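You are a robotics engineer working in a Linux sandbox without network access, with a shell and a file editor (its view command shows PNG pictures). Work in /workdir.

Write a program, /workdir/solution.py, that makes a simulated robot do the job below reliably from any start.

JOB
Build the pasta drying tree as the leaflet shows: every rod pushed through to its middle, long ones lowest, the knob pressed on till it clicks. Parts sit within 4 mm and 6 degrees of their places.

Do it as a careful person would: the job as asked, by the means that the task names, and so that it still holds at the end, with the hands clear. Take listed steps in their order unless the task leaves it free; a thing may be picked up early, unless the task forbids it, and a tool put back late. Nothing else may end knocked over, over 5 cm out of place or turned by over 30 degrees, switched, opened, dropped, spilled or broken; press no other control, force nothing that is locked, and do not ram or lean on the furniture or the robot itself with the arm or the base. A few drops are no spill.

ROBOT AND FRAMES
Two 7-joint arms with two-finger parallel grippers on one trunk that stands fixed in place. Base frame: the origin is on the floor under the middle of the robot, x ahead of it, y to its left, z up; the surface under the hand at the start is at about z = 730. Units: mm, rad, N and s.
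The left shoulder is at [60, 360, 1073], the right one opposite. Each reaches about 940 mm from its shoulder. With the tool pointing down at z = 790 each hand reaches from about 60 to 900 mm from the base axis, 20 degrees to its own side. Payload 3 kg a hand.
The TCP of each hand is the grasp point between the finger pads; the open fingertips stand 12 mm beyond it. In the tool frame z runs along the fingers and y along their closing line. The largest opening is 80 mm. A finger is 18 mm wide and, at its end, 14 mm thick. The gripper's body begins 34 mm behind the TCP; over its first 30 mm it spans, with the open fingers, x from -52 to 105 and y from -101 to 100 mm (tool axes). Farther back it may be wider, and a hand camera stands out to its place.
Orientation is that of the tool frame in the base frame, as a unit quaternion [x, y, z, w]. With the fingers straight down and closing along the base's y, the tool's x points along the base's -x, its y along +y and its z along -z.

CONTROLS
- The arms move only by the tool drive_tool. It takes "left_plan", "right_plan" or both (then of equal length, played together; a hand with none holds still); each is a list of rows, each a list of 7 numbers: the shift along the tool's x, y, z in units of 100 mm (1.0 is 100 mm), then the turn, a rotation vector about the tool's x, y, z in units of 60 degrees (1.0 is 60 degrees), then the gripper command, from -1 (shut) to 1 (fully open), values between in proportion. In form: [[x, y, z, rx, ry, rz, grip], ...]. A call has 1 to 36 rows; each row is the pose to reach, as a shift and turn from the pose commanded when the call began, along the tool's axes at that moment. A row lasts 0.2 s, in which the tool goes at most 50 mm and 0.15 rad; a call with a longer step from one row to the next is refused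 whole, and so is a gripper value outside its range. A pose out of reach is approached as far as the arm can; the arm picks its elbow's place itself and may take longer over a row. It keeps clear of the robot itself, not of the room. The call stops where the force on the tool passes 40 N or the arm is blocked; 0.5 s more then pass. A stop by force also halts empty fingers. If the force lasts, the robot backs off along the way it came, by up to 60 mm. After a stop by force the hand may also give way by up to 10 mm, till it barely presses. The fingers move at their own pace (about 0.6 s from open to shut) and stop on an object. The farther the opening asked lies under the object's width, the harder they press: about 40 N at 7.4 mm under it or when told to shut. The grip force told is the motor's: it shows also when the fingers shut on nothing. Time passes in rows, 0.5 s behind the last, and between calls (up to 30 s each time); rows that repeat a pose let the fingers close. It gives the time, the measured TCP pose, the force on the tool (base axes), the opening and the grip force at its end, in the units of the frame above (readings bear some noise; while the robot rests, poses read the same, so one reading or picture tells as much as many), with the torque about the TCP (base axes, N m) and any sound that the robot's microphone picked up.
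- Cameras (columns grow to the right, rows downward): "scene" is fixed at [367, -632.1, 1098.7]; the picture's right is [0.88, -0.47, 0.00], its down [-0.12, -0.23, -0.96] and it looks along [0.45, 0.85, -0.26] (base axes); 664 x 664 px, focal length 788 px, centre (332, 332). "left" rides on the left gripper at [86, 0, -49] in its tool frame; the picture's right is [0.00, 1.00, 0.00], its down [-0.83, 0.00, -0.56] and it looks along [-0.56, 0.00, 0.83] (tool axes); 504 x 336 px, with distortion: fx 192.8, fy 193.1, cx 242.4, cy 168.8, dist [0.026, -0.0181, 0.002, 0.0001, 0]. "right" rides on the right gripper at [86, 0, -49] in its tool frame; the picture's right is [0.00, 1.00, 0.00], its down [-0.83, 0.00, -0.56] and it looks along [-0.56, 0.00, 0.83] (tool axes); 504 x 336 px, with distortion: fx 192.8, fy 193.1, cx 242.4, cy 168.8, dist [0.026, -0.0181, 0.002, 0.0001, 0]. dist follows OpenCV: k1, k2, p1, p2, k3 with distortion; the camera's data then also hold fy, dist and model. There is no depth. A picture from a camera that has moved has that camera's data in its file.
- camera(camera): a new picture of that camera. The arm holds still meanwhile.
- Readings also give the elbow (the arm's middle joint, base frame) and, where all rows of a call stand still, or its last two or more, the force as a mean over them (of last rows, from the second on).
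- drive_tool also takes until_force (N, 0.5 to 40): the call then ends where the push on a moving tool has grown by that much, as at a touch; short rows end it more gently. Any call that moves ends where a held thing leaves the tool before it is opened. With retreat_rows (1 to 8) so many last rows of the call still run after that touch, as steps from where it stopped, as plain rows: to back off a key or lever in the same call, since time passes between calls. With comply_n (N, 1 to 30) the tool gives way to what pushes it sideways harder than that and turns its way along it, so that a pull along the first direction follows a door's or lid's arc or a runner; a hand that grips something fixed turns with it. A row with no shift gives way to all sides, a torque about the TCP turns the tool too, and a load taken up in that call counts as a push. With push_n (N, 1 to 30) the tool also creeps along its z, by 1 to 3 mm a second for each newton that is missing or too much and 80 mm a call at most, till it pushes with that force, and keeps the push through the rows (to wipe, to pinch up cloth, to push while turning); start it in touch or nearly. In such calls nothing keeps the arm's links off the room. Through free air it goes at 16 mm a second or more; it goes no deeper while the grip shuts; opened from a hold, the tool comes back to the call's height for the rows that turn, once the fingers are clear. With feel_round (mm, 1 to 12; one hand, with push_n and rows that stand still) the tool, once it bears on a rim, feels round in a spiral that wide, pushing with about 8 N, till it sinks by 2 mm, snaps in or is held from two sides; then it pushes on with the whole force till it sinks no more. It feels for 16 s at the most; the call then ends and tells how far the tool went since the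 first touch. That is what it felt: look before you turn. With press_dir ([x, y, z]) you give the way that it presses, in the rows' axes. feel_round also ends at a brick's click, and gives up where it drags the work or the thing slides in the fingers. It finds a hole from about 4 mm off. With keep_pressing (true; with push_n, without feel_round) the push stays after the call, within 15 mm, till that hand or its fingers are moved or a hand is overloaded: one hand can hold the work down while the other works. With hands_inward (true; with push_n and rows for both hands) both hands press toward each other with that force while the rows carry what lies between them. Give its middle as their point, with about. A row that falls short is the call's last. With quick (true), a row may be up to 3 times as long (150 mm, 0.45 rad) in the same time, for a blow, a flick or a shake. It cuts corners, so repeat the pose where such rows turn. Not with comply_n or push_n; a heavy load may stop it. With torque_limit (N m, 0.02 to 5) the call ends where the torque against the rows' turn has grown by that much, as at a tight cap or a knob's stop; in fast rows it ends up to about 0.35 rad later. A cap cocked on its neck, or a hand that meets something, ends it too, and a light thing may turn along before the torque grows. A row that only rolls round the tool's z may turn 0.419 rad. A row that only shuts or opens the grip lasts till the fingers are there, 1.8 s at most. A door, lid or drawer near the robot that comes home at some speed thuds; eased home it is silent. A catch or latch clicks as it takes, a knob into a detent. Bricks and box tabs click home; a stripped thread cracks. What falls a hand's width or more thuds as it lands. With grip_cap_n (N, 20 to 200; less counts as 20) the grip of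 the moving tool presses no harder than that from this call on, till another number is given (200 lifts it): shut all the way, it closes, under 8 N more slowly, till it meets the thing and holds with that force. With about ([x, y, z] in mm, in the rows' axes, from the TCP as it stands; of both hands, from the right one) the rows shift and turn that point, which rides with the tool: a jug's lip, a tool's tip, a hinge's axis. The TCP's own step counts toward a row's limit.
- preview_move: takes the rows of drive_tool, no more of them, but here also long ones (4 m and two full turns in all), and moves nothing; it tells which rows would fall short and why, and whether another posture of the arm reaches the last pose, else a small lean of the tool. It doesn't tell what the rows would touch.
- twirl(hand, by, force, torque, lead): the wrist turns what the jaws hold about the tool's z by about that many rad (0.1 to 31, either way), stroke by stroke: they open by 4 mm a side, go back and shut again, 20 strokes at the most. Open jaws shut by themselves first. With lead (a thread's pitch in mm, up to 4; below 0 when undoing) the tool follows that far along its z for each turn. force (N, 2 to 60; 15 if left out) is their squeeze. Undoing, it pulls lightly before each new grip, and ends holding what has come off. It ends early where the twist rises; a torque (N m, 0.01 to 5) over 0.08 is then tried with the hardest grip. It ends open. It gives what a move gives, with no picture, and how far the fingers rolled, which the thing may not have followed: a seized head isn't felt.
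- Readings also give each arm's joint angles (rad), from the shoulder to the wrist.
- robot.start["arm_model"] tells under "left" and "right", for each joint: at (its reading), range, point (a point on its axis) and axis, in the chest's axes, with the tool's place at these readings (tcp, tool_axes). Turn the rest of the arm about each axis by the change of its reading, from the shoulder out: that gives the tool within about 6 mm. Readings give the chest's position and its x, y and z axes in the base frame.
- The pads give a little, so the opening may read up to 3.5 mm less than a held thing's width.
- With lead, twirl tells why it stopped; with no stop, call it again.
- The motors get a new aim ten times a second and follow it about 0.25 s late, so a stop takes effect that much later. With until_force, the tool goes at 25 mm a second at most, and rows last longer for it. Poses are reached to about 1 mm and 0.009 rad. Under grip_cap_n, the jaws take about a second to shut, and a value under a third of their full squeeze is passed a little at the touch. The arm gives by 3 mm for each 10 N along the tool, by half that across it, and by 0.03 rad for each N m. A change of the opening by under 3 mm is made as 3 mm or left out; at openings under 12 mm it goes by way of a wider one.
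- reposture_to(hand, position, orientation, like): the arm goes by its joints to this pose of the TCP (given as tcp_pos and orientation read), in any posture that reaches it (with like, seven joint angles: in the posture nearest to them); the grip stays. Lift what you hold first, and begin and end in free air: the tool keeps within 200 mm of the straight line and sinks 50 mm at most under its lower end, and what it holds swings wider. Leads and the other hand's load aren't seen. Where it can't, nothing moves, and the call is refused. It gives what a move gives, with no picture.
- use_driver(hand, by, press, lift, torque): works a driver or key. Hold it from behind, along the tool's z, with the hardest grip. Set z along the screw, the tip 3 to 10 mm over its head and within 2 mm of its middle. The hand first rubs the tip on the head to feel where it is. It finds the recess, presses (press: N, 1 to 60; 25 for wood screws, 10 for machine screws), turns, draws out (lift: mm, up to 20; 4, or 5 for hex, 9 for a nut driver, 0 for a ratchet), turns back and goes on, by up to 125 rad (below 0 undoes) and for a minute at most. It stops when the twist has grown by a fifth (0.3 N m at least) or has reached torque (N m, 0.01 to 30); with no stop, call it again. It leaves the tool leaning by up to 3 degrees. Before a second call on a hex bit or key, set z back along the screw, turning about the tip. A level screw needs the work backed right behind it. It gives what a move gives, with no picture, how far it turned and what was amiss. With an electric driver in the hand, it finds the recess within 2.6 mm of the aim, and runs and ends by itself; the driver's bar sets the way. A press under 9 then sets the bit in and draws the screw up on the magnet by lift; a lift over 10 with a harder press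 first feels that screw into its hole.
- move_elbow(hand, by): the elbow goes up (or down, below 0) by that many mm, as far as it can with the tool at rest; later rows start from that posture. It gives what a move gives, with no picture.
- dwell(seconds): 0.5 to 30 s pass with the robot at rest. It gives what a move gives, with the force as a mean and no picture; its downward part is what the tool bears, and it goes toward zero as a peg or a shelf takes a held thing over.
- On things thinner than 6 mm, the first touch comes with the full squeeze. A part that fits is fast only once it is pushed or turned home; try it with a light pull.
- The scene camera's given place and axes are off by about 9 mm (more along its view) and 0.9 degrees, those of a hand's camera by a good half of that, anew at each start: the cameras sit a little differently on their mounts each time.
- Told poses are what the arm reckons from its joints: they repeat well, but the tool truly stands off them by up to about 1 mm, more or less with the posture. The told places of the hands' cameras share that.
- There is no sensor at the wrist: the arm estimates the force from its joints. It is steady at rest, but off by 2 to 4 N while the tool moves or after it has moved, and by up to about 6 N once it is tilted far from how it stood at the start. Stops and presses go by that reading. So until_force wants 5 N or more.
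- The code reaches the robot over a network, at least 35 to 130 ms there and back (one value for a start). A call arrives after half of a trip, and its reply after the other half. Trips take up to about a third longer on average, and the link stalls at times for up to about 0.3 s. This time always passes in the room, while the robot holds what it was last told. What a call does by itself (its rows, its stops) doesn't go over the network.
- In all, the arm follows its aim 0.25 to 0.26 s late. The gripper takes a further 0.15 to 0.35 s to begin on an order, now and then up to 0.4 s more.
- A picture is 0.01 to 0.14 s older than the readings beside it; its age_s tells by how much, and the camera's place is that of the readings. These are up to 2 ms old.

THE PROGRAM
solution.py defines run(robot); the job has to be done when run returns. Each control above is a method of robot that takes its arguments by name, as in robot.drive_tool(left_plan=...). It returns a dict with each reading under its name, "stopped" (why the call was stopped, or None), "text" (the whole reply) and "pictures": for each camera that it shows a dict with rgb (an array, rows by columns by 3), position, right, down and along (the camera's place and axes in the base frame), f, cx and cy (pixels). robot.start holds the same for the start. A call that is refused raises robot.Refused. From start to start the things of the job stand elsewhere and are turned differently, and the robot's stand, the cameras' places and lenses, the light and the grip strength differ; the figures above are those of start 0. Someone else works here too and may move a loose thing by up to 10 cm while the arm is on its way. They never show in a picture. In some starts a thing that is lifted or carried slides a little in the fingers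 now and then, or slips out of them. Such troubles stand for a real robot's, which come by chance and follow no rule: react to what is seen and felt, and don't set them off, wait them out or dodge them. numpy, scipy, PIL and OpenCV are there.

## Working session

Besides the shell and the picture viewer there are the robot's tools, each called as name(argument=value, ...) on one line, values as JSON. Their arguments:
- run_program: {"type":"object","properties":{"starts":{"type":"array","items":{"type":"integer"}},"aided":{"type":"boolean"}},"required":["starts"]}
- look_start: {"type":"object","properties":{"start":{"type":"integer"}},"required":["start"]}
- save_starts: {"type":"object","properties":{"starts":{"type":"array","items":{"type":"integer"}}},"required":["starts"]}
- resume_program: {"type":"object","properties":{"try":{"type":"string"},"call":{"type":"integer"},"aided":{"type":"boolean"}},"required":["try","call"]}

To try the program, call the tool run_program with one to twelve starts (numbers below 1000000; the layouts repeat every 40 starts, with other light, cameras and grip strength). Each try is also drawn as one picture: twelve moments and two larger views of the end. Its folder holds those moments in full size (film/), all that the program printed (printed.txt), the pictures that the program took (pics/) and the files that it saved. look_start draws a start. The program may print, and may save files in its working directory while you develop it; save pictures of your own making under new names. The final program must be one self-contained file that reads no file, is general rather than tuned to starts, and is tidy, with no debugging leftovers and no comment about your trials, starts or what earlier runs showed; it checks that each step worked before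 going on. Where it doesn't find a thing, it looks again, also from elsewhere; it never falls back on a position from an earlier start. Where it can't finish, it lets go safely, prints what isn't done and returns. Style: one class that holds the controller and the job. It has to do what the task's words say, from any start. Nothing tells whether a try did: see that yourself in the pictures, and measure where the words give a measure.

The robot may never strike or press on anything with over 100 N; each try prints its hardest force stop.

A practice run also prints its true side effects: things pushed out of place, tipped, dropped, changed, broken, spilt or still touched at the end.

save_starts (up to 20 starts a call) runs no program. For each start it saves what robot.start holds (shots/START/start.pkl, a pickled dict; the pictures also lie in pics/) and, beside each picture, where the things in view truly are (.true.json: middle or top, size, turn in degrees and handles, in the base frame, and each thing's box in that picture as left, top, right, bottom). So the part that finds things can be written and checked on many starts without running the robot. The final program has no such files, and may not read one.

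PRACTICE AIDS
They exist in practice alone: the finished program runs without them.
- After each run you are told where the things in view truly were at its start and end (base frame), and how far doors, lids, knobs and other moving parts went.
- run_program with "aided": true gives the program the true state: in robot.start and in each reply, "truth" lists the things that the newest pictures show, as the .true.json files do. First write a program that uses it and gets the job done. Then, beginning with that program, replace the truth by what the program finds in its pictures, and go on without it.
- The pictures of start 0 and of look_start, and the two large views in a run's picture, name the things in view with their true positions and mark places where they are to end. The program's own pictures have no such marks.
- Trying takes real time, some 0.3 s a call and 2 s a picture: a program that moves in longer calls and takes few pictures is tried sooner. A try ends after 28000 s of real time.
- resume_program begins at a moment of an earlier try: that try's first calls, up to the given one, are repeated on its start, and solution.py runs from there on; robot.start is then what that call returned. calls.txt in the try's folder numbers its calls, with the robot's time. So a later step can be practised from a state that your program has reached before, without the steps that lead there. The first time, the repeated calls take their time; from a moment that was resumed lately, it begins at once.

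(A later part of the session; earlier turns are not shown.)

run_program(starts=[260,261,262,263,264,265,266,267,268,269], aided=true)

```text
start 260: the program ran to its end; ended at 610 s after 410 calls; force stops 0; side effects: none; picture: runs/040_start260/film.png
truly, at the start (base frame, mm): marble foot middle [726.0, -30.0, 757.0], turned -93.0 degrees; drying tree post middle [773.0, 232.0, 758.0], turned -97.0 degrees; long drying rod middle [713.0, -305.0, 759.0], turned -3.0 degrees; long drying rod middle [718.0, -185.0, 759.0], turned -3.0 degrees; medium drying rod middle [709.0, -385.0, 759.0], turned -3.0 degrees; medium drying rod middle [715.0, -265.0, 759.0], turned -3.0 degrees; short drying rod middle [717.0, -225.0, 759.0], turned -3.0 degrees; short drying rod middle [711.0, -345.0, 759.0], turned -3.0 degrees; top knob middle [631.0, 235.0, 757.0], turned 89.0 degrees; black work board middle [725.0, -40.0, 746.0], turned -93.0 degrees
truly, at the end (base frame, mm): marble foot middle [729.0, -4.0, 757.0], turned -93.0 degrees; drying tree post middle [729.0, -4.0, 871.0], turned 87.0 degrees; long drying rod middle [729.0, -4.0, 873.0], turned -2.0 degrees; long drying rod middle [729.0, -5.0, 851.0], turned 87.0 degrees; medium drying rod middle [727.0, -26.0, 895.0], turned 87.0 degrees; medium drying rod middle [715.0, -264.0, 759.0], turned -3.0 degrees; short drying rod middle [717.0, -225.0, 759.0], turned -3.0 degrees; short drying rod middle [711.0, -345.0, 759.0], turned -3.0 degrees; top knob middle [636.0, 240.0, 757.0], turned 18.0 degrees
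Setback: the post or the part for it is not where it should be; looking again.
Setback: there is no clear way for the left arm; looking again.
Setback: there is no clear way for the left arm; looking again.
Setback: there is no clear way for the left arm; looking again.
Setback: there is no clear way for the left arm; looking again.
Setback: there is no clear way for the left arm; looking again.
Setback: there is no clear way for the left arm; looking again.
Setback: there is no clear way for the left arm; looking again.
Not done: the post into the foot; a yellow rod into bore 3; a yellow rod into bore 4; a red rod into bore 5; a red rod into bore 6; the knob onto the post

start 261: the program ran to its end; ended at 713 s after 569 calls; force stops 0; side effects: none; picture: runs/040_start261/film.png
truly, at the start (base frame, mm): marble foot middle [740.0, 79.0, 757.0], turned -93.0 degrees; drying tree post middle [851.0, 276.0, 758.0], turned 33.0 degrees; long drying rod middle [727.0, -196.0, 759.0], turned -3.0 degrees; long drying rod middle [733.0, -76.0, 759.0], turned -3.0 degrees; medium drying rod middle [724.0, -276.0, 759.0], turned -3.0 degrees; medium drying rod middle [729.0, -156.0, 759.0], turned -3.0 degrees; short drying rod middle [731.0, -116.0, 759.0], turned -3.0 degrees; short drying rod middle [726.0, -236.0, 759.0], turned -3.0 degrees; top knob middle [631.0, 216.0, 757.0], turned 47.0 degrees; black work board middle [739.0, 69.0, 746.0], turned -93.0 degrees
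truly, at the end (base frame, mm): marble foot middle [740.0, 79.0, 757.0], turned -93.0 degrees; drying tree post middle [740.0, 79.0, 871.0], turned 87.0 degrees; long drying rod middle [739.0, 78.0, 851.0], turned 88.0 degrees; long drying rod middle [739.0, 79.0, 873.0], turned -3.0 degrees; medium drying rod middle [740.0, 78.0, 917.0], turned -3.0 degrees; medium drying rod middle [739.0, 79.0, 895.0], turned 87.0 degrees; short drying rod middle [739.0, 79.0, 939.0], turned 87.0 degrees; short drying rod middle [740.0, 80.0, 961.0], turned -3.0 degrees; top knob middle [740.0, 79.0, 1003.0], turned 114.0 degrees
Setback: the post part did not come up; looking again.
Setback: dropped; looking again.
Setback: the knob part did not come up; looking again.
The drying tree is built.

start 262: the program ran to its end; ended at 515 s after 426 calls; force stops 0; side effects: none; picture: runs/040_start262/film.png
truly, at the start (base frame, mm): marble foot middle [733.0, 86.0, 757.0], turned -91.0 degrees; drying tree post middle [780.0, 441.0, 758.0], turned 81.0 degrees; long drying rod middle [730.0, -189.0, 759.0], turned -1.0 degrees; long drying rod middle [732.0, -69.0, 759.0], turned -1.0 degrees; medium drying rod middle [729.0, -269.0, 759.0], turned -1.0 degrees; medium drying rod middle [731.0, -149.0, 759.0], turned -1.0 degrees; short drying rod middle [731.0, -109.0, 759.0], turned -1.0 degrees; short drying rod middle [730.0, -229.0, 759.0], turned -1.0 degrees; top knob middle [616.0, 150.0, 757.0], turned 83.0 degrees; black work board middle [733.0, 76.0, 746.0], turned -91.0 degrees
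truly, at the end (base frame, mm): marble foot middle [734.0, 86.0, 757.0], turned -91.0 degrees; drying tree post middle [734.0, 86.0, 871.0], turned 89.0 degrees; long drying rod middle [733.0, 85.0, 851.0], turned 89.0 degrees; long drying rod middle [734.0, 85.0, 873.0], turned -1.0 degrees; medium drying rod middle [734.0, 85.0, 895.0], turned 89.0 degrees; medium drying rod middle [734.0, 86.0, 917.0], turned -1.0 degrees; short drying rod middle [734.0, 86.0, 961.0], turned -1.0 degrees; short drying rod middle [733.0, 85.0, 939.0], turned 89.0 degrees; top knob middle [734.0, 86.0, 1003.0], turned 106.0 degrees
Setback: dropped; looking again.
The drying tree is built.

start 263: the program ran to its end; ended at 1349 s after 783 calls; force stops 0; side effects: pt rod4 on the floor; picture: runs/040_start263/film.png
truly, at the start (base frame, mm): marble foot middle [742.0, 39.0, 757.0], turned -94.0 degrees; drying tree post middle [867.0, 162.0, 758.0], turned -13.0 degrees; long drying rod middle [721.0, -235.0, 759.0], turned -4.0 degrees; long drying rod middle [730.0, -116.0, 759.0], turned -4.0 degrees; medium drying rod middle [715.0, -315.0, 759.0], turned -4.0 degrees; medium drying rod middle [724.0, -195.0, 759.0], turned -4.0 degrees; short drying rod middle [727.0, -156.0, 759.0], turned -4.0 degrees; short drying rod middle [718.0, -275.0, 759.0], turned -4.0 degrees; top knob middle [759.0, 291.0, 757.0], turned -47.0 degrees; black work board middle [741.0, 29.0, 746.0], turned -94.0 degrees
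truly, at the end (base frame, mm): marble foot middle [742.0, 39.0, 757.0], turned -94.0 degrees; drying tree post middle [742.0, 39.0, 871.0], turned 85.0 degrees; long drying rod middle [741.0, 38.0, 873.0], turned -5.0 degrees; long drying rod middle [742.0, 39.0, 851.0], turned 86.0 degrees; medium drying rod middle [742.0, 39.0, 895.0], turned 86.0 degrees; medium drying rod middle [742.0, 38.0, 917.0], turned -5.0 degrees; short drying rod middle [264.0, 131.0, 32.0], turned 46.0 degrees; short drying rod middle [742.0, 38.0, 939.0], turned 85.0 degrees; top knob middle [765.0, 290.0, 757.0], turned 24.0 degrees
Setback: dropped; looking again.
Setback: the red part is not to be seen; looking again.
Setback: the red part is not to be seen; looking again.
Setback: the red part is not to be seen; looking again.
Setback: the red part is not to be seen; looking again.
Setback: the red part is not to be seen; looking again.
Setback: the red part is not to be seen; looking again.
Setback: the red part is not to be seen; looking again.
Not done: a red rod into bore 6; the knob onto the post

start 264: the program ran to its end; ended at 832 s after 641 calls; force stops 0; side effects: none; picture: runs/040_start264/film.png
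truly, at the start (base frame, mm): marble foot middle [738.0, 10.0, 757.0], turned -93.0 degrees; drying tree post middle [814.0, 133.0, 758.0], turned 73.0 degrees; long drying rod middle [724.0, -265.0, 759.0], turned -3.0 degrees; long drying rod middle [730.0, -145.0, 759.0], turned -3.0 degrees; medium drying rod middle [720.0, -345.0, 759.0], turned -3.0 degrees; medium drying rod middle [726.0, -225.0, 759.0], turned -3.0 degrees; short drying rod middle [728.0, -185.0, 759.0], turned -3.0 degrees; short drying rod middle [722.0, -305.0, 759.0], turned -3.0 degrees; top knob middle [758.0, 285.0, 757.0], turned -114.0 degrees; black work board middle [737.0, 0.0, 746.0], turned -93.0 degrees
truly, at the end (base frame, mm): marble foot middle [738.0, 10.0, 757.0], turned -93.0 degrees; drying tree post middle [738.0, 10.0, 871.0], turned 87.0 degrees; long drying rod middle [738.0, 10.0, 873.0], turned -3.0 degrees; long drying rod middle [738.0, 10.0, 851.0], turned 86.0 degrees; medium drying rod middle [738.0, 9.0, 917.0], turned -3.0 degrees; medium drying rod middle [738.0, 10.0, 895.0], turned 87.0 degrees; short drying rod middle [738.0, 10.0, 939.0], turned 87.0 degrees; short drying rod middle [737.0, 9.0, 961.0], turned -3.0 degrees; top knob middle [738.0, 10.0, 1003.0], turned 67.0 degrees
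Setback: the post part did not come up; looking again.
Setback: dropped; looking again.
Setback: dropped; looking again.
Setback: the red part has been moved; looking again.
The drying tree is built.

start 265: the program ran to its end; ended at 1147 s after 796 calls; force stops 1, the hardest at 46 N; side effects: none; picture: runs/040_start265/film.png
truly, at the start (base frame, mm): marble foot middle [746.0, 108.0, 757.0], turned -88.0 degrees; drying tree post middle [811.0, 233.0, 758.0], turned -104.0 degrees; long drying rod middle [754.0, -167.0, 759.0], turned 2.0 degrees; long drying rod middle [750.0, -47.0, 759.0], turned 2.0 degrees; medium drying rod middle [756.0, -247.0, 759.0], turned 2.0 degrees; medium drying rod middle [753.0, -127.0, 759.0], turned 2.0 degrees; short drying rod middle [752.0, -87.0, 759.0], turned 2.0 degrees; short drying rod middle [755.0, -207.0, 759.0], turned 2.0 degrees; top knob middle [674.0, 436.0, 757.0], turned -56.0 degrees; black work board middle [746.0, 98.0, 746.0], turned -88.0 degrees
truly, at the end (base frame, mm): marble foot middle [758.0, 180.0, 757.0], turned -71.0 degrees; drying tree post middle [758.0, 180.0, 871.0], turned 109.0 degrees; long drying rod middle [758.0, 180.0, 873.0], turned 19.0 degrees; long drying rod middle [757.0, 180.0, 851.0], turned 109.0 degrees; medium drying rod middle [758.0, 180.0, 895.0], turned 109.0 degrees; medium drying rod middle [759.0, 179.0, 917.0], turned 19.0 degrees; short drying rod middle [758.0, 180.0, 939.0], turned 109.0 degrees; short drying rod middle [758.0, 180.0, 961.0], turned 20.0 degrees; top knob middle [758.0, 180.0, 1003.0], turned 64.0 degrees
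Setback: dropped; looking again.
Setback: the post part does not go into its hole; looking again.
Setback: the post part has been moved; looking again.
Setback: the yellow part did not come up; looking again.
Setback: the knob part has been moved; looking again.
Setback: the knob onto the post did not work; looking again.
The drying tree is built.

start 266: the program ran to its end; ended at 1385 s after 813 calls; force stops 0; side effects: pt knob on the floor; picture: runs/040_start266/film.png
truly, at the start (base frame, mm): marble foot middle [756.0, 80.0, 757.0], turned -90.0 degrees; drying tree post middle [832.0, 319.0, 758.0], turned -149.0 degrees; long drying rod middle [755.0, -195.0, 759.0], turned 0.0 degrees; long drying rod middle [756.0, -75.0, 759.0], turned 0.0 degrees; medium drying rod middle [755.0, -275.0, 759.0], turned 0.0 degrees; medium drying rod middle [756.0, -155.0, 759.0], turned 0.0 degrees; short drying rod middle [756.0, -115.0, 759.0], turned 0.0 degrees; short drying rod middle [755.0, -235.0, 759.0], turned 0.0 degrees; top knob middle [708.0, 299.0, 757.0], turned 161.0 degrees; black work board middle [756.0, 70.0, 746.0], turned -90.0 degrees
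truly, at the end (base frame, mm): marble foot middle [756.0, 80.0, 757.0], turned -90.0 degrees; drying tree post middle [756.0, 81.0, 871.0], turned 90.0 degrees; long drying rod middle [756.0, 80.0, 873.0], turned 0.0 degrees; long drying rod middle [756.0, 80.0, 851.0], turned 90.0 degrees; medium drying rod middle [756.0, 80.0, 895.0], turned 90.0 degrees; medium drying rod middle [756.0, 80.0, 917.0], turned 0.0 degrees; short drying rod middle [756.0, 80.0, 939.0], turned 90.0 degrees; short drying rod middle [756.0, 80.0, 961.0], turned 0.0 degrees; top knob middle [680.0, 751.0, 15.0], turned 65.0 degrees
Setback: dropped; looking again.
Setback: the knob part is not to be seen; looking again.
Setback: the knob part is not to be seen; looking again.
Setback: the knob part is not to be seen; looking again.
Setback: the knob part is not to be seen; looking again.
Setback: the knob part is not to be seen; looking again.
Setback: the knob part is not to be seen; looking again.
Setback: the knob part is not to be seen; looking again.
Not done: the knob onto the post

start 267: the program ran to its end; ended at 1464 s after 1101 calls; force stops 0; side effects: none; picture: runs/040_start267/film.png
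truly, at the start (base frame, mm): marble foot middle [722.0, 38.0, 757.0], turned -93.0 degrees; drying tree post middle [778.0, 288.0, 758.0], turned 69.0 degrees; long drying rod middle [707.0, -236.0, 759.0], turned -3.0 degrees; long drying rod middle [713.0, -117.0, 759.0], turned -3.0 degrees; medium drying rod middle [702.0, -316.0, 759.0], turned -3.0 degrees; medium drying rod middle [709.0, -196.0, 759.0], turned -3.0 degrees; short drying rod middle [711.0, -157.0, 759.0], turned -3.0 degrees; short drying rod middle [704.0, -276.0, 759.0], turned -3.0 degrees; top knob middle [695.0, 223.0, 757.0], turned -5.0 degrees; black work board middle [722.0, 28.0, 746.0], turned -93.0 degrees
truly, at the end (base frame, mm): marble foot middle [905.0, 41.0, 752.0], turned -88.0 degrees; drying tree post middle [916.0, 41.0, 865.0], turned 92.0 degrees; long drying rod middle [920.0, -35.0, 842.0], turned 95.0 degrees; long drying rod middle [957.0, 41.0, 862.0], turned 0.0 degrees; medium drying rod middle [699.0, -316.0, 759.0], turned 0.0 degrees; medium drying rod middle [698.0, -196.0, 759.0], turned 0.0 degrees; short drying rod middle [698.0, -156.0, 759.0], turned 0.0 degrees; short drying rod middle [699.0, -276.0, 759.0], turned 0.0 degrees; top knob middle [583.0, 239.0, 757.0], turned 3.0 degrees
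Setback: a green rod into bore 2 did not work; looking again.
Setback: a green rod into bore 2 did not work; looking again.
Setback: a green rod into bore 2 did not work; looking again.
Setback: the post or the part for it is not where it should be; looking again.
Setback: the foot or the part for it is not where it should be; looking again.
Setback: the foot or the part for it is not where it should be; looking again.
Setback: the post part did not come up; looking again.
Setback: the post into the foot did not work; looking again.
Not done: the post into the foot; a green rod into bore 1; a green rod into bore 2; a yellow rod into bore 3; a yellow rod into bore 4; a red rod into bore 5; a red rod into bore 6; the knob onto the post

start 268: the program ran to its end; ended at 594 s after 498 calls; force stops 0; side effects: none; picture: runs/040_start268/film.png
truly, at the start (base frame, mm): marble foot middle [813.0, 86.0, 757.0], turned -93.0 degrees; drying tree post middle [866.0, 328.0, 758.0], turned -85.0 degrees; long drying rod middle [798.0, -189.0, 759.0], turned -3.0 degrees; long drying rod middle [805.0, -69.0, 759.0], turned -3.0 degrees; medium drying rod middle [794.0, -269.0, 759.0], turned -3.0 degrees; medium drying rod middle [800.0, -149.0, 759.0], turned -3.0 degrees; short drying rod middle [802.0, -109.0, 759.0], turned -3.0 degrees; short drying rod middle [796.0, -229.0, 759.0], turned -3.0 degrees; top knob middle [791.0, 426.0, 757.0], turned -92.0 degrees; black work board middle [812.0, 76.0, 746.0], turned -93.0 degrees
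truly, at the end (base frame, mm): marble foot middle [813.0, 86.0, 757.0], turned -93.0 degrees; drying tree post middle [813.0, 86.0, 871.0], turned 87.0 degrees; long drying rod middle [813.0, 86.0, 873.0], turned -3.0 degrees; long drying rod middle [814.0, 86.0, 851.0], turned 87.0 degrees; medium drying rod middle [813.0, 85.0, 895.0], turned 87.0 degrees; medium drying rod middle [812.0, 86.0, 917.0], turned -3.0 degrees; short drying rod middle [812.0, 86.0, 939.0], turned 87.0 degrees; short drying rod middle [814.0, 85.0, 961.0], turned 177.0 degrees; top knob middle [813.0, 86.0, 1003.0], turned 84.0 degrees
Setback: dropped; looking again.
The drying tree is built.

start 269: the program ran to its end; ended at 842 s after 604 calls; force stops 0; side effects: none; picture: runs/040_start269/film.png
truly, at the start (base frame, mm): marble foot middle [776.0, 14.0, 757.0], turned -92.0 degrees; drying tree post middle [815.0, 357.0, 758.0], turned -31.0 degrees; long drying rod middle [766.0, -261.0, 759.0], turned -2.0 degrees; long drying rod middle [770.0, -141.0, 759.0], turned -2.0 degrees; medium drying rod middle [763.0, -341.0, 759.0], turned -2.0 degrees; medium drying rod middle [768.0, -221.0, 759.0], turned -2.0 degrees; short drying rod middle [769.0, -181.0, 759.0], turned -2.0 degrees; short drying rod middle [765.0, -301.0, 759.0], turned -2.0 degrees; top knob middle [665.0, 116.0, 757.0], turned 34.0 degrees; black work board middle [776.0, 4.0, 746.0], turned -92.0 degrees
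truly, at the end (base frame, mm): marble foot middle [776.0, 14.0, 757.0], turned -92.0 degrees; drying tree post middle [776.0, 14.0, 871.0], turned 88.0 degrees; long drying rod middle [776.0, 14.0, 873.0], turned -2.0 degrees; long drying rod middle [776.0, 15.0, 851.0], turned 88.0 degrees; medium drying rod middle [776.0, 14.0, 895.0], turned 88.0 degrees; medium drying rod middle [776.0, 14.0, 917.0], turned 178.0 degrees; short drying rod middle [777.0, 14.0, 961.0], turned -2.0 degrees; short drying rod middle [776.0, 15.0, 939.0], turned 88.0 degrees; top knob middle [776.0, 14.0, 1003.0], turned 137.0 degrees
Setback: dropped; looking again.
Setback: dropped; looking again.
Setback: the yellow part is not to be seen; looking again.
The drying tree is built.
```

```bash
cd /workdir/runs; grep -A26 "FAULT" 040_start260/log.txt | cut -c1-250 | sed 's/s 0\.[^b]*base/base/' | head -50
```

```text
 229.3 FAULT ('stop', 35)
 236.8  meas#42 out=34.5 tip [3.6 0.9] ang=2.88 base [726.4 -29.1 896.7] F 
 236.8 DO a yellow rod into bore 3
 236.8 plan yellow right at83 tilt15 cam+1 lean1 op28 c0.0 0s at [ 720.6 -146.3  893.4]
 239.3  refit#43 yellow  s=0.53 n=194 moved [-0.5  0.  -0.1] [-0.2  0.1 -0. ]
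 241.9  refit#44 yellow  s=0.52 n=197 moved [0.  0.2 0.1] [ 0.1 -0.  -0. ]
 245.9  took w 9.0 err [-0.6  0.2 -0.1]
 247.1  watch 0s cam [559.9  -9.7 965.6] holder z [ 0.   0.3 -1. ]
 248.3  drive right False stopped in row 3 (right hand): the force on the tool changed by as much as was asked; the  [] F [-2.1  0.8 -0.5] left 29.2 w 9.0 []
 248.3  meas#45 out=34.4 tip [2.6 0.8] ang=2.24 base [726.8 -25.1 896.8] F [-2.1  0.8 -0.5]
 250.1  drive right False stopped in row 3 (right hand): the force on the tool changed by as much as was asked; the  [] F [-0.7 -1.5 -1. ] left 29.9 w 9.0 []
 250.1  meas#46 out=31.3 tip [2.2 0.5] ang=1.87 base [726.9 -22.8 896.8] F [-0.7 -1.5 -1. ]
 251.9  drive right False stopped in row 4 (right hand): the force on the tool changed by as much as was asked; the  [] F [-2.6 -0.4  2. ] left 26.3 w 9.0 []
 251.9  meas#47 out=27.6 tip [2.3 0.4] ang=1.93 base [727.2 -21.4 896.8] F [-2.6 -0.4  2. ]
 255.8  meas#48 out=27.9 tip [3.9 0.4] ang=2.86 base [727.2 -20.7 896.8] F 
 255.8 DO a yellow rod into bore 3
 255.8 plan yellow right at83 tilt15 cam+1 lean1 op28 c0.0 0s at [ 721.5 -131.3  893.9]
 258.2  refit#49 yellow  s=0.55 n=197 moved [-0.6 -0.  -0.3] [-0.2  0.  -0. ]
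 260.9  refit#50 yellow  s=0.54 n=201 moved [-0.   0.1  0.1] [ 0. -0. -0.]
 264.9  took w 8.8 err [-0.1  0.3 -0.5]
 266.1  watch 0s cam [560.8  -1.3 965.5] holder z [ 0.   0.3 -1. ]
 267.3  drive right False stopped in row 3 (right hand): the force on the tool changed by as much as was asked; the  [] F [ 0.4  0.4 -2.1] left 24.0 w 8.8 []
 267.3  meas#51 out=23.8 tip [2.7 0.2] ang=2.02 base [727.2 -20.7 896.8] F [ 0.4  0.4 -2.1]
 269.0  drive right False stopped in row 3 (right hand): the force on the tool changed by as much as was asked; the  [] F [-0.9 -3.   1.4] left 20.9 w 8.8 []
 269.0  meas#52 out=23.6 tip [4.6 0.2] ang=3.16 base [727.6 -18.1 896.9] F [-0.9 -3.   1.4]
 271.0  refit#53 yellow held s=0.60 n=160 moved [-1.  -0.1 -0. ] [-0.1  0.8 -0. ]
 271.0  meas#53 out=-2.3 tip [ 2.4 -2.3] ang=1.48 base [726.6 -22.4 896.6] F [-3.4 -6.9  3.5]
```

```bash
cd /workdir/runs; grep -A46 "FAULT ('stop', 100" 040_start267/log.txt | cut -c1-250 | sed 's/s 0\.[^b]*base/base/' | head -60
```

```text
 275.5 FAULT ('stop', 100)
 281.3  meas#48 out=100.0 tip [1.5 0.2] ang=2.69 base [721.7  39.1 874.2] F 
 281.3 DO a green rod into bore 2
 281.3 plan green left at83 tilt15 cam+1 lean0 op28 c0.1 0s at [538.9  37.8 869.4]
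 290.1  refit#49 green  s=0.50 n=251 moved [-0.1 -0.   0.6] [ 0.  -0.4 -0. ]
 292.7  refit#50 green  s=0.52 n=250 moved [ 0.   0.2 -0.6] [ 0. -0. -0.]
 296.8  took w 9.0 err [-0.4  0.1 -0.1]
 301.1  watch 0s cam [ 698.4 -139.   954. ] holder z [ 0.3  0.  -1. ]
 302.4  drive left False stopped in row 3 (left hand): the force on the tool changed by as much as was asked; the c [] F [-1.6  0.7  0.4] left 46.8 w 9.0 []
 302.4  meas#51 out=99.8 tip [1.5 0.6] ang=2.97 base [725.6  38.7 874.6] F [-1.6  0.7  0.4]
 304.0  drive left False stopped in row 2 (left hand): the force on the tool changed by as much as was asked; the c [] F [ 0.5  0.4 -1.5] left 47.4 w 9.0 []
 304.0  meas#52 out=101.1 tip [1.2 0.5] ang=2.64 base [729.5  38.5 874.7] F [ 0.5  0.4 -1.5]
 305.8  drive left False stopped in row 3 (left hand): the force on the tool changed by as much as was asked; the c [] F [-0.1 -0.2 -1.9] left 45.9 w 9.0 []
 305.8  meas#53 out=101.7 tip [1.  0.8] ang=2.70 base [734.3  38.5 874.7] F [-0.1 -0.2 -1.9]
 309.5  meas#54 out=102.3 tip [1.  0.6] ang=2.71 base [734.5  38.4 874.7] F 
 309.5 DO a green rod into bore 2
 309.5 plan green right at83 tilt15 cam+1 lean0 op28 c0.1 0s at [549.4  36.9 868.3]
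 317.8  refit#55 green  s=0.52 n=253 moved [-0.3 -0.3 -1.4] [-0.1  0.2 -0. ]
 320.5  refit#56 green  s=0.52 n=250 moved [ 0.2  0.4 -0.3] [ 0.1 -0.  -0. ]
 324.7  took w 9.0 err [ 1.8 -0.6  0.4]
 328.9  watch 0s cam [654.6 218.1 947.7] holder z [ 0.3  0.  -1. ]
 330.0  drive right False stopped in row 2 (right hand): the force on the tool changed by as much as was asked; the  [] F [-0.8  0.5  2.5] left 48.3 w 9.0 []
 330.0  meas#57 out=101.2 tip [1.2 0.8] ang=2.86 base [735.   38.7 874.6] F [-0.8  0.5  2.5]
 331.5  drive right False stopped in row 2 (right hand): the force on the tool changed by as much as was asked; the  [] F [0.8 0.4 2.2] left 47.8 w 9.0 []
 331.5  meas#58 out=102.1 tip [1.2 0.2] ang=2.71 base [738.7  39.1 874.4] F [0.8 0.4 2.2]
 333.2  drive right False stopped in row 2 (right hand): the force on the tool changed by as much as was asked; the  [] F [-2.2  0.   1.7] left 47.4 w 9.0 []
 333.2  meas#59 out=102.3 tip [1.4 0.3] ang=2.86 base [741.   39.2 874.3] F [-2.2  0.   1.7]
 336.6  meas#60 out=102.4 tip [1.1 0.3] ang=2.97 base [740.9  39.1 874.3] F 
 336.6 SETBACK a green rod into bore 2 did not work []
 384.2  refit#67 green  s=0.14 n=535 moved [-2.1 -9.   1.6] [ 0.5 -1.5 -0. ]
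 384.2  refit#67 knob  s=0.41 n=188 moved [0.8 0.3 4.7] [ 0.5 -0.9 -0. ]
 384.2 SURVEY 15s [('foot', 741, 39, 772), ('leaflet', 993, -15, 730), ('post', 741, 39, 871), ('green', 638, 37, 869), ('green', 741, 39, 851), ('yellow', 709, -197, 760), ('yellow', 703, -316, 761), ('red', 711, -157, 760), ('red', 705, -277, 759),
 384.2 DO a green rod into bore 2
 384.2 plan green left at83 tilt15 cam+1 lean0 op28 c0.1 0s at [554.8  34.5 867.7]
 402.5  refit#68 green  s=0.52 n=294 moved [-0.  -0.  -0.3] [-0.1 -0.   0. ]
 405.2  refit#69 green  s=0.53 n=272 moved [0.1 0.1 0.2] [-0.   0.1 -0. ]
 409.3  took w 9.0 err [ 0.2 -0.1  0.3]
 411.8  watch 0s cam [ 680.1 -121.4  980. ] holder z [ 0.3  0.  -1. ]
 412.9  drive left False stopped in row 2 (left hand): the force on the tool changed by as much as was asked; the c [] F [1.8 1.4 0.1] left 48.2 w 9.0 []
 412.9  meas#70 out=104.0 tip [1.5 0.8] ang=3.24 base [744.6  38.6 874.6] F [1.8 1.4 0.1]
 414.6  drive left False stopped in row 3 (left hand): the force on the tool changed by as much as was asked; the c [] F [ 0.8 -1.1 -1.6] left 47.2 w 9.0 []
 414.6  meas#71 out=104.8 tip [0.6 0. ] ang=2.69 base [747.7  39.6 874.8] F [ 0.8 -1.1 -1.6]
 416.4  drive left False stopped in row 3 (left hand): the force on the tool changed by as much as was asked; the c [] F [ 1.   2.2 -1.7] left 46.5 w 9.0 []
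 416.4  meas#72 out=106.0 tip [1.4 0.7] ang=3.02 base [752.9  38.5 874.8] F [ 1.   2.2 -1.7]
 420.1  meas#73 out=106.7 tip [1.1 0.7] ang=3.15 base [753.2  38.3 874.8] F 
 420.1 DO a green rod into bore 2
 420.1 plan green right at83 tilt15 cam+1 lean0 op28 c0.1 0s at [563.7  34.3 867.5]
```

```bash
cd /workdir/runs; grep -A60 "meas#53" 040_start260/log.txt | cut -c1-250 | sed 's/s 0\.[^b]*base/base/' | head -22; echo; grep -A42 "FAULT" 040_start265/log.txt | cut -c1-230 | sed 's/s 0\.[^b]*base/base/' | head -60
```

```text
 271.0  meas#53 out=-2.3 tip [ 2.4 -2.3] ang=1.48 base [726.6 -22.4 896.6] F [-3.4 -6.9  3.5]
 273.5  refit#54 yellow held s=0.59 n=159 moved [ 0.   0.  -0.2] [-0.  -0.1  0. ]
 273.5  meas#54 out=-5.8 tip [ 1.3 -2.2] ang=1.12 base [726.1 -26.2 896.7] F [-1.8 -3.2  2.9]
 279.0  meas#55 out=0.2 tip [ 4.2 -0.8] ang=2.80 base [727.  -23.9 896.6] F 
 279.0 DO a yellow rod into bore 4
 279.0 plan yellow right at83 tilt15 cam+1 lean-0 op28 c1.4 0s at [ 633.  -260.3  762.2]
 283.8  refit#56 yellow  s=0.55 n=149 moved [ 0.1  0.5 -0.5] [-0.  0. -0.]
 286.4  refit#57 yellow  s=0.55 n=141 moved [ 0.1  0.2 -0.1] [-0.  0. -0.]
 290.4  took w 8.8 err [ 0.4  0.3 -0.1]
 292.0  refit#58 yellow held s=0.48 n=111 moved [0.8 0.4 0.8] [-0.1  0.2 -0. ]
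 298.5  route 0s [[716, -263, 816], [679, -211, 799], [580, -90, 822], [570, -46, 906], [573, -16, 918]]
 307.1  watch 0s cam [ 661.8  129.7 1015.5] holder z [ 0.3  0.2 -0.9]
 307.1  refit#59 yellow held s=0.47 n=225 moved [-0.4  0.4  1.8] [ 0.1 -0.3  0. ]
 307.1  meas#59 out=151.3 tip [ 0.6 -0.3] ang=0.64 base [724.  -23.6 918.7] F [ 0.4 -0.3 -1.9]
 310.5  meas#60 out=132.3 tip [ 0.  -0.9] ang=0.23 base [723.9 -24.  918.8] F [-1.4 -0.8 -2.6]
 312.1  refit#61 yellow held s=0.47 n=195 moved [-0.1  0.  -2.5] [-0. -0.  0.]
 315.9 SETBACK the post or the part for it is not where it should be ['do2', 'do', 'enter', 'slide', 'standing_out', 'measure']
 321.0 LAY DOWN
 321.0  route 0s [[585, -18, 919], [572, -64, 949], [610, -166, 920], [717, -263, 816]]
 328.6  drive right False stopped in row 6 (right hand): the force on the tool changed by as much as was asked; the  [] F [-0.3  0.1 -0.8] left 2.1 w 8.8 []
 370.8  refit#68 post  s=0.21 n=650 moved [ 0.5 -5.5  4.8] [-0.4 -0.  11.8]
 370.8  refit#68 green  s=0.41 n=356 moved [  0.7  -1.6 -15.5] [-0.2 -0.2  0. ]

  79.5 FAULT ('drop', 1) [745.7 108.5 824.1]
  82.7 SETBACK dropped ['do2', 'do', 'enter', 'approach', 'travel', 'through2']
  87.4 LAY DOWN
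  87.4  route 0s [[746, 109, 825], [762, 142, 859], [631, 290, 825]]
 130.3  refit#17 post  s=0.07 n=1173 moved [-2.5  1.8  1.6] [-0.1  1.  -0.4]
 130.3  refit#17 knob  s=0.39 n=157 moved [ 0.5 -4.9  1.2] [-1.5 -0.4  0. ]
 130.3  refit#17 post  s=0.15 n=812 moved [ 0.2 -1.4 -0. ] [-0.3  0.  -3.9]
 175.5 SURVEY 49s [('foot', 757, 181, 772), ('leaflet', 967, 40, 730), ('post', 757, 181, 872), ('green', 749, -47, 761), ('green', 752, -166, 760), ('yellow', 751, -127, 760), ('yellow', 754, -246, 761), ('red', 753, -206, 760), 
 175.5 plan knob left at27 tilt10 cam-1 lean-0 op49 c5.0 1s at [682.7 432.6 764. ]
 175.5 DO the post into the foot
 175.5 plan post left at131 tilt15 cam+1 lean-0 op50 c2.5 0s at [756.6 182.8 903.3]
 204.9  refit#25 post  s=0.62 n=334 moved [ 0.5 -0.7 -0.8] [-0.4 -0.1  0.1]
 207.7  refit#26 post  s=0.61 n=327 moved [-0.1 -0.  -0. ] [ 0.1 -0.   0.3]
 212.3  took w 32.0 err [ 0.3 -0.2 -1. ]
 213.9  refit#27 post held s=0.55 n=341 moved [-0.1  0.7 -0. ] [-0.2 -0.1 -0.6]
 213.9  route 0s [[757, 181, 827], [830, 245, 852], [765, 182, 869], [757, 181, 824]]
 229.6  watch 1s cam [871.7 -21.  877.6] holder z [ 0.9  0.3 -0.3]
 229.6  refit#28 post held s=0.51 n=308 moved [ 0.6 -0.8  0.8] [-0.   0.2  0.2]
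 229.6  meas#28 out=52.4 tip [ 0.2 -1.7] ang=0.94 base [756.8 180.7 772. ] F [-1.   0.2 -1.4]
 234.2  meas#29 out=29.8 tip [-0.2 -0.1] ang=0.34 base [756.6 180.7 772. ] F [-3.3 -0.5  0.7]
 236.2  drive left False stopped in row 3 (left hand): the force on the tool changed by as much as was asked; the c [] F [-1.5  1.7  1. ] left 7.9 w 32.0 []
 236.2  meas#30 out=23.9 tip [-0.1 -0.2] ang=0.39 base [756.6 180.8 772.1] F [-1.5  1.7  1. ]
 254.0  meas#31 out=23.6 tip [-1.2  0.2] ang=0.75 base [756.6 180.9 772.1] F [0.1 3.2 7.3]
 262.7  watch 1s cam [710.   -0.8 948.7] holder z [ 0.9  0.3 -0.3]
 262.7  refit#33 post held s=0.49 n=339 moved [ 0.8 -1.6  0.9] [-0.2  0.2  0.3]
 262.7  meas#33 out=36.2 tip [-1.3  3.3] ang=0.67 base [756.1 181.  772.1] F [-1.   1.1 -1.6]
 267.0  meas#34 out=30.8 tip [-0.7 -0.8] ang=0.27 base [756.  181.2 772.1] F [-1.   0.  -0.8]
 268.3  meas#35 out=30.5 tip [ 0.4 -0.4] ang=0.16 base [755.9 181.3 772.1] F [-0.4  1.7 -0.4]
 270.4  drive left False stopped in row 3 (left hand): the force on the tool changed by as much as was asked; the c [] F [-1.   1.1  1.3] left 8.0 w 32.0 []
 270.4  meas#36 out=23.5 tip [ 0.3 -0.6] ang=0.41 base [756.  181.4 772.3] F [-1.   1.1  1.3]
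 288.1  meas#37 out=23.2 tip [-2.   0.5] ang=0.96 base [756.  181.5 772.4] F [0.9 1.8 5.3]
 297.0  watch 1s cam [870.3 -20.4 877.9] holder z [ 0.9  0.3 -0.3]
 297.0  refit#39 post held s=0.49 n=363 moved [ 0.8 -1.2  0.9] [-0.1  0.2  0.4]
 297.0  meas#39 out=36.5 tip [-0.2  4.1] ang=0.84 base [756.1 181.4 772.3] F [-2.9 -0.8 -1.2]
 302.3  meas#40 out=30.6 tip [-1.6  0.4] ang=0.55 base [756.1 181.4 772.2] F [-0.9  0.5 -1.6]
 304.2  drive left False stopped in row 3 (left hand): the force on the tool changed by as much as was asked; the c [] F [0.  0.7 1.9] left 7.7 w 32.0 []
 304.2  meas#41 out=23.8 tip [-1.1  0.7] ang=0.74 base [756.4 181.  772.2] F [0.  0.7 1.9]
 321.6  meas#42 out=23.6 tip [-2.  -0.5] ang=1.58 base [756.4 180.9 772.1] F [-0.5  0.7  5.4]
 323.4 SETBACK the post part does not go into its hole ['do2', 'do', 'enter']
 328.1 LAY DOWN
 328.1  route 0s [[755, 180, 809], [744, 90, 819], [822, 40, 825]]
 337.7  drive left False stopped in row 7 (left hand): the force on the tool changed by as much as was asked; the c [] F [-1.6  0.9 -0.4] left 4.6 w 32.0 []
 372.6  refit#49 knob  s=0.40 n=177 moved [0.8 0.3 4.2] [ 0.4 -0.6 -0. ]
```

```bash
cd /workdir; wc -l dev/p*.py; cat dev/build.sh; cat dev/extra.py
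```

```text
  437 dev/p1_base.py
  531 dev/p2_vision.py
  269 dev/p3_motion.py
  159 dev/p4_look.py
   88 dev/p5_plan.py
  311 dev/p6_job.py
   33 dev/probe.py
 1828 total
#!/bin/sh
# build.sh        -> the clean solution.py ;  build.sh dev -> the same with the logging hooks
cd /workdir/dev
cat p1_base.py p2_vision.py p3_motion.py p4_look.py p5_plan.py p6_job.py > ../solution.py
[ "$1" = dev ] && printf '\n\nexec(open("/workdir/dev/hooks.py").read())\n' >> ../solution.py
python3 -m py_compile ../solution.py
import os
def _faults(s,plan):
    """plan: {step index: fault}; each fires once"""
    plan=dict(plan); cur=[None]; do,push,through=s.do,s.push_home,s.pass_through
    def do2(st): cur[0]=next(k for k,x in enumerate(STEPS) if x is st); return do(st)
    def push2(step,arm,axis,out):
        f=plan.get(cur[0])
        if f and f[0]=='stop':
            plan.pop(cur[0]); note('FAULT',f)
            if f[1] is not None: s.line(arm,shifted(arm.aim,(f[1]-out)*axis),6,until_force=12)
            return
        return push(step,arm,axis,out)
    def through2(arm,way):
        f=plan.get(cur[0])
        if f and f[0]=='drop' and arm.held is not None:
            plan.pop(cur[0]); W=np.r_[[arm.q],way]; x=f[1]*(len(W)-1); k=min(int(x),len(W)-2); q=W[k]+(W[k+1]-W[k])*(x-k)
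            through(arm,np.r_[W[1:k+1],[q]]); note('FAULT',f,(arm.aim@arm.held.pose)[:3,3]); s.set_jaws(arm,arm.width+14); s.set_jaws(arm,0)
            raise Setback('dropped')
        return through(arm,way)
    s.do,s.push_home,s.pass_through=do2,push2,through2
_faults(s,{0:{3:('stop',35),4:('stop',-14),7:('stop',None)},1:{0:('drop',.5)},2:{7:('drop',1)},3:{6:('drop',1)},4:{3:('drop',1),5:('drop',.5)},
 5:{0:('drop',1)},6:{7:('drop',.6)},7:{0:('stop',None),2:('stop',100),7:('stop',3)},8:{5:('drop',1)},9:{1:('drop',1),4:('drop',.7)}}[int(os.getcwd().split('start')[1])%10])
```

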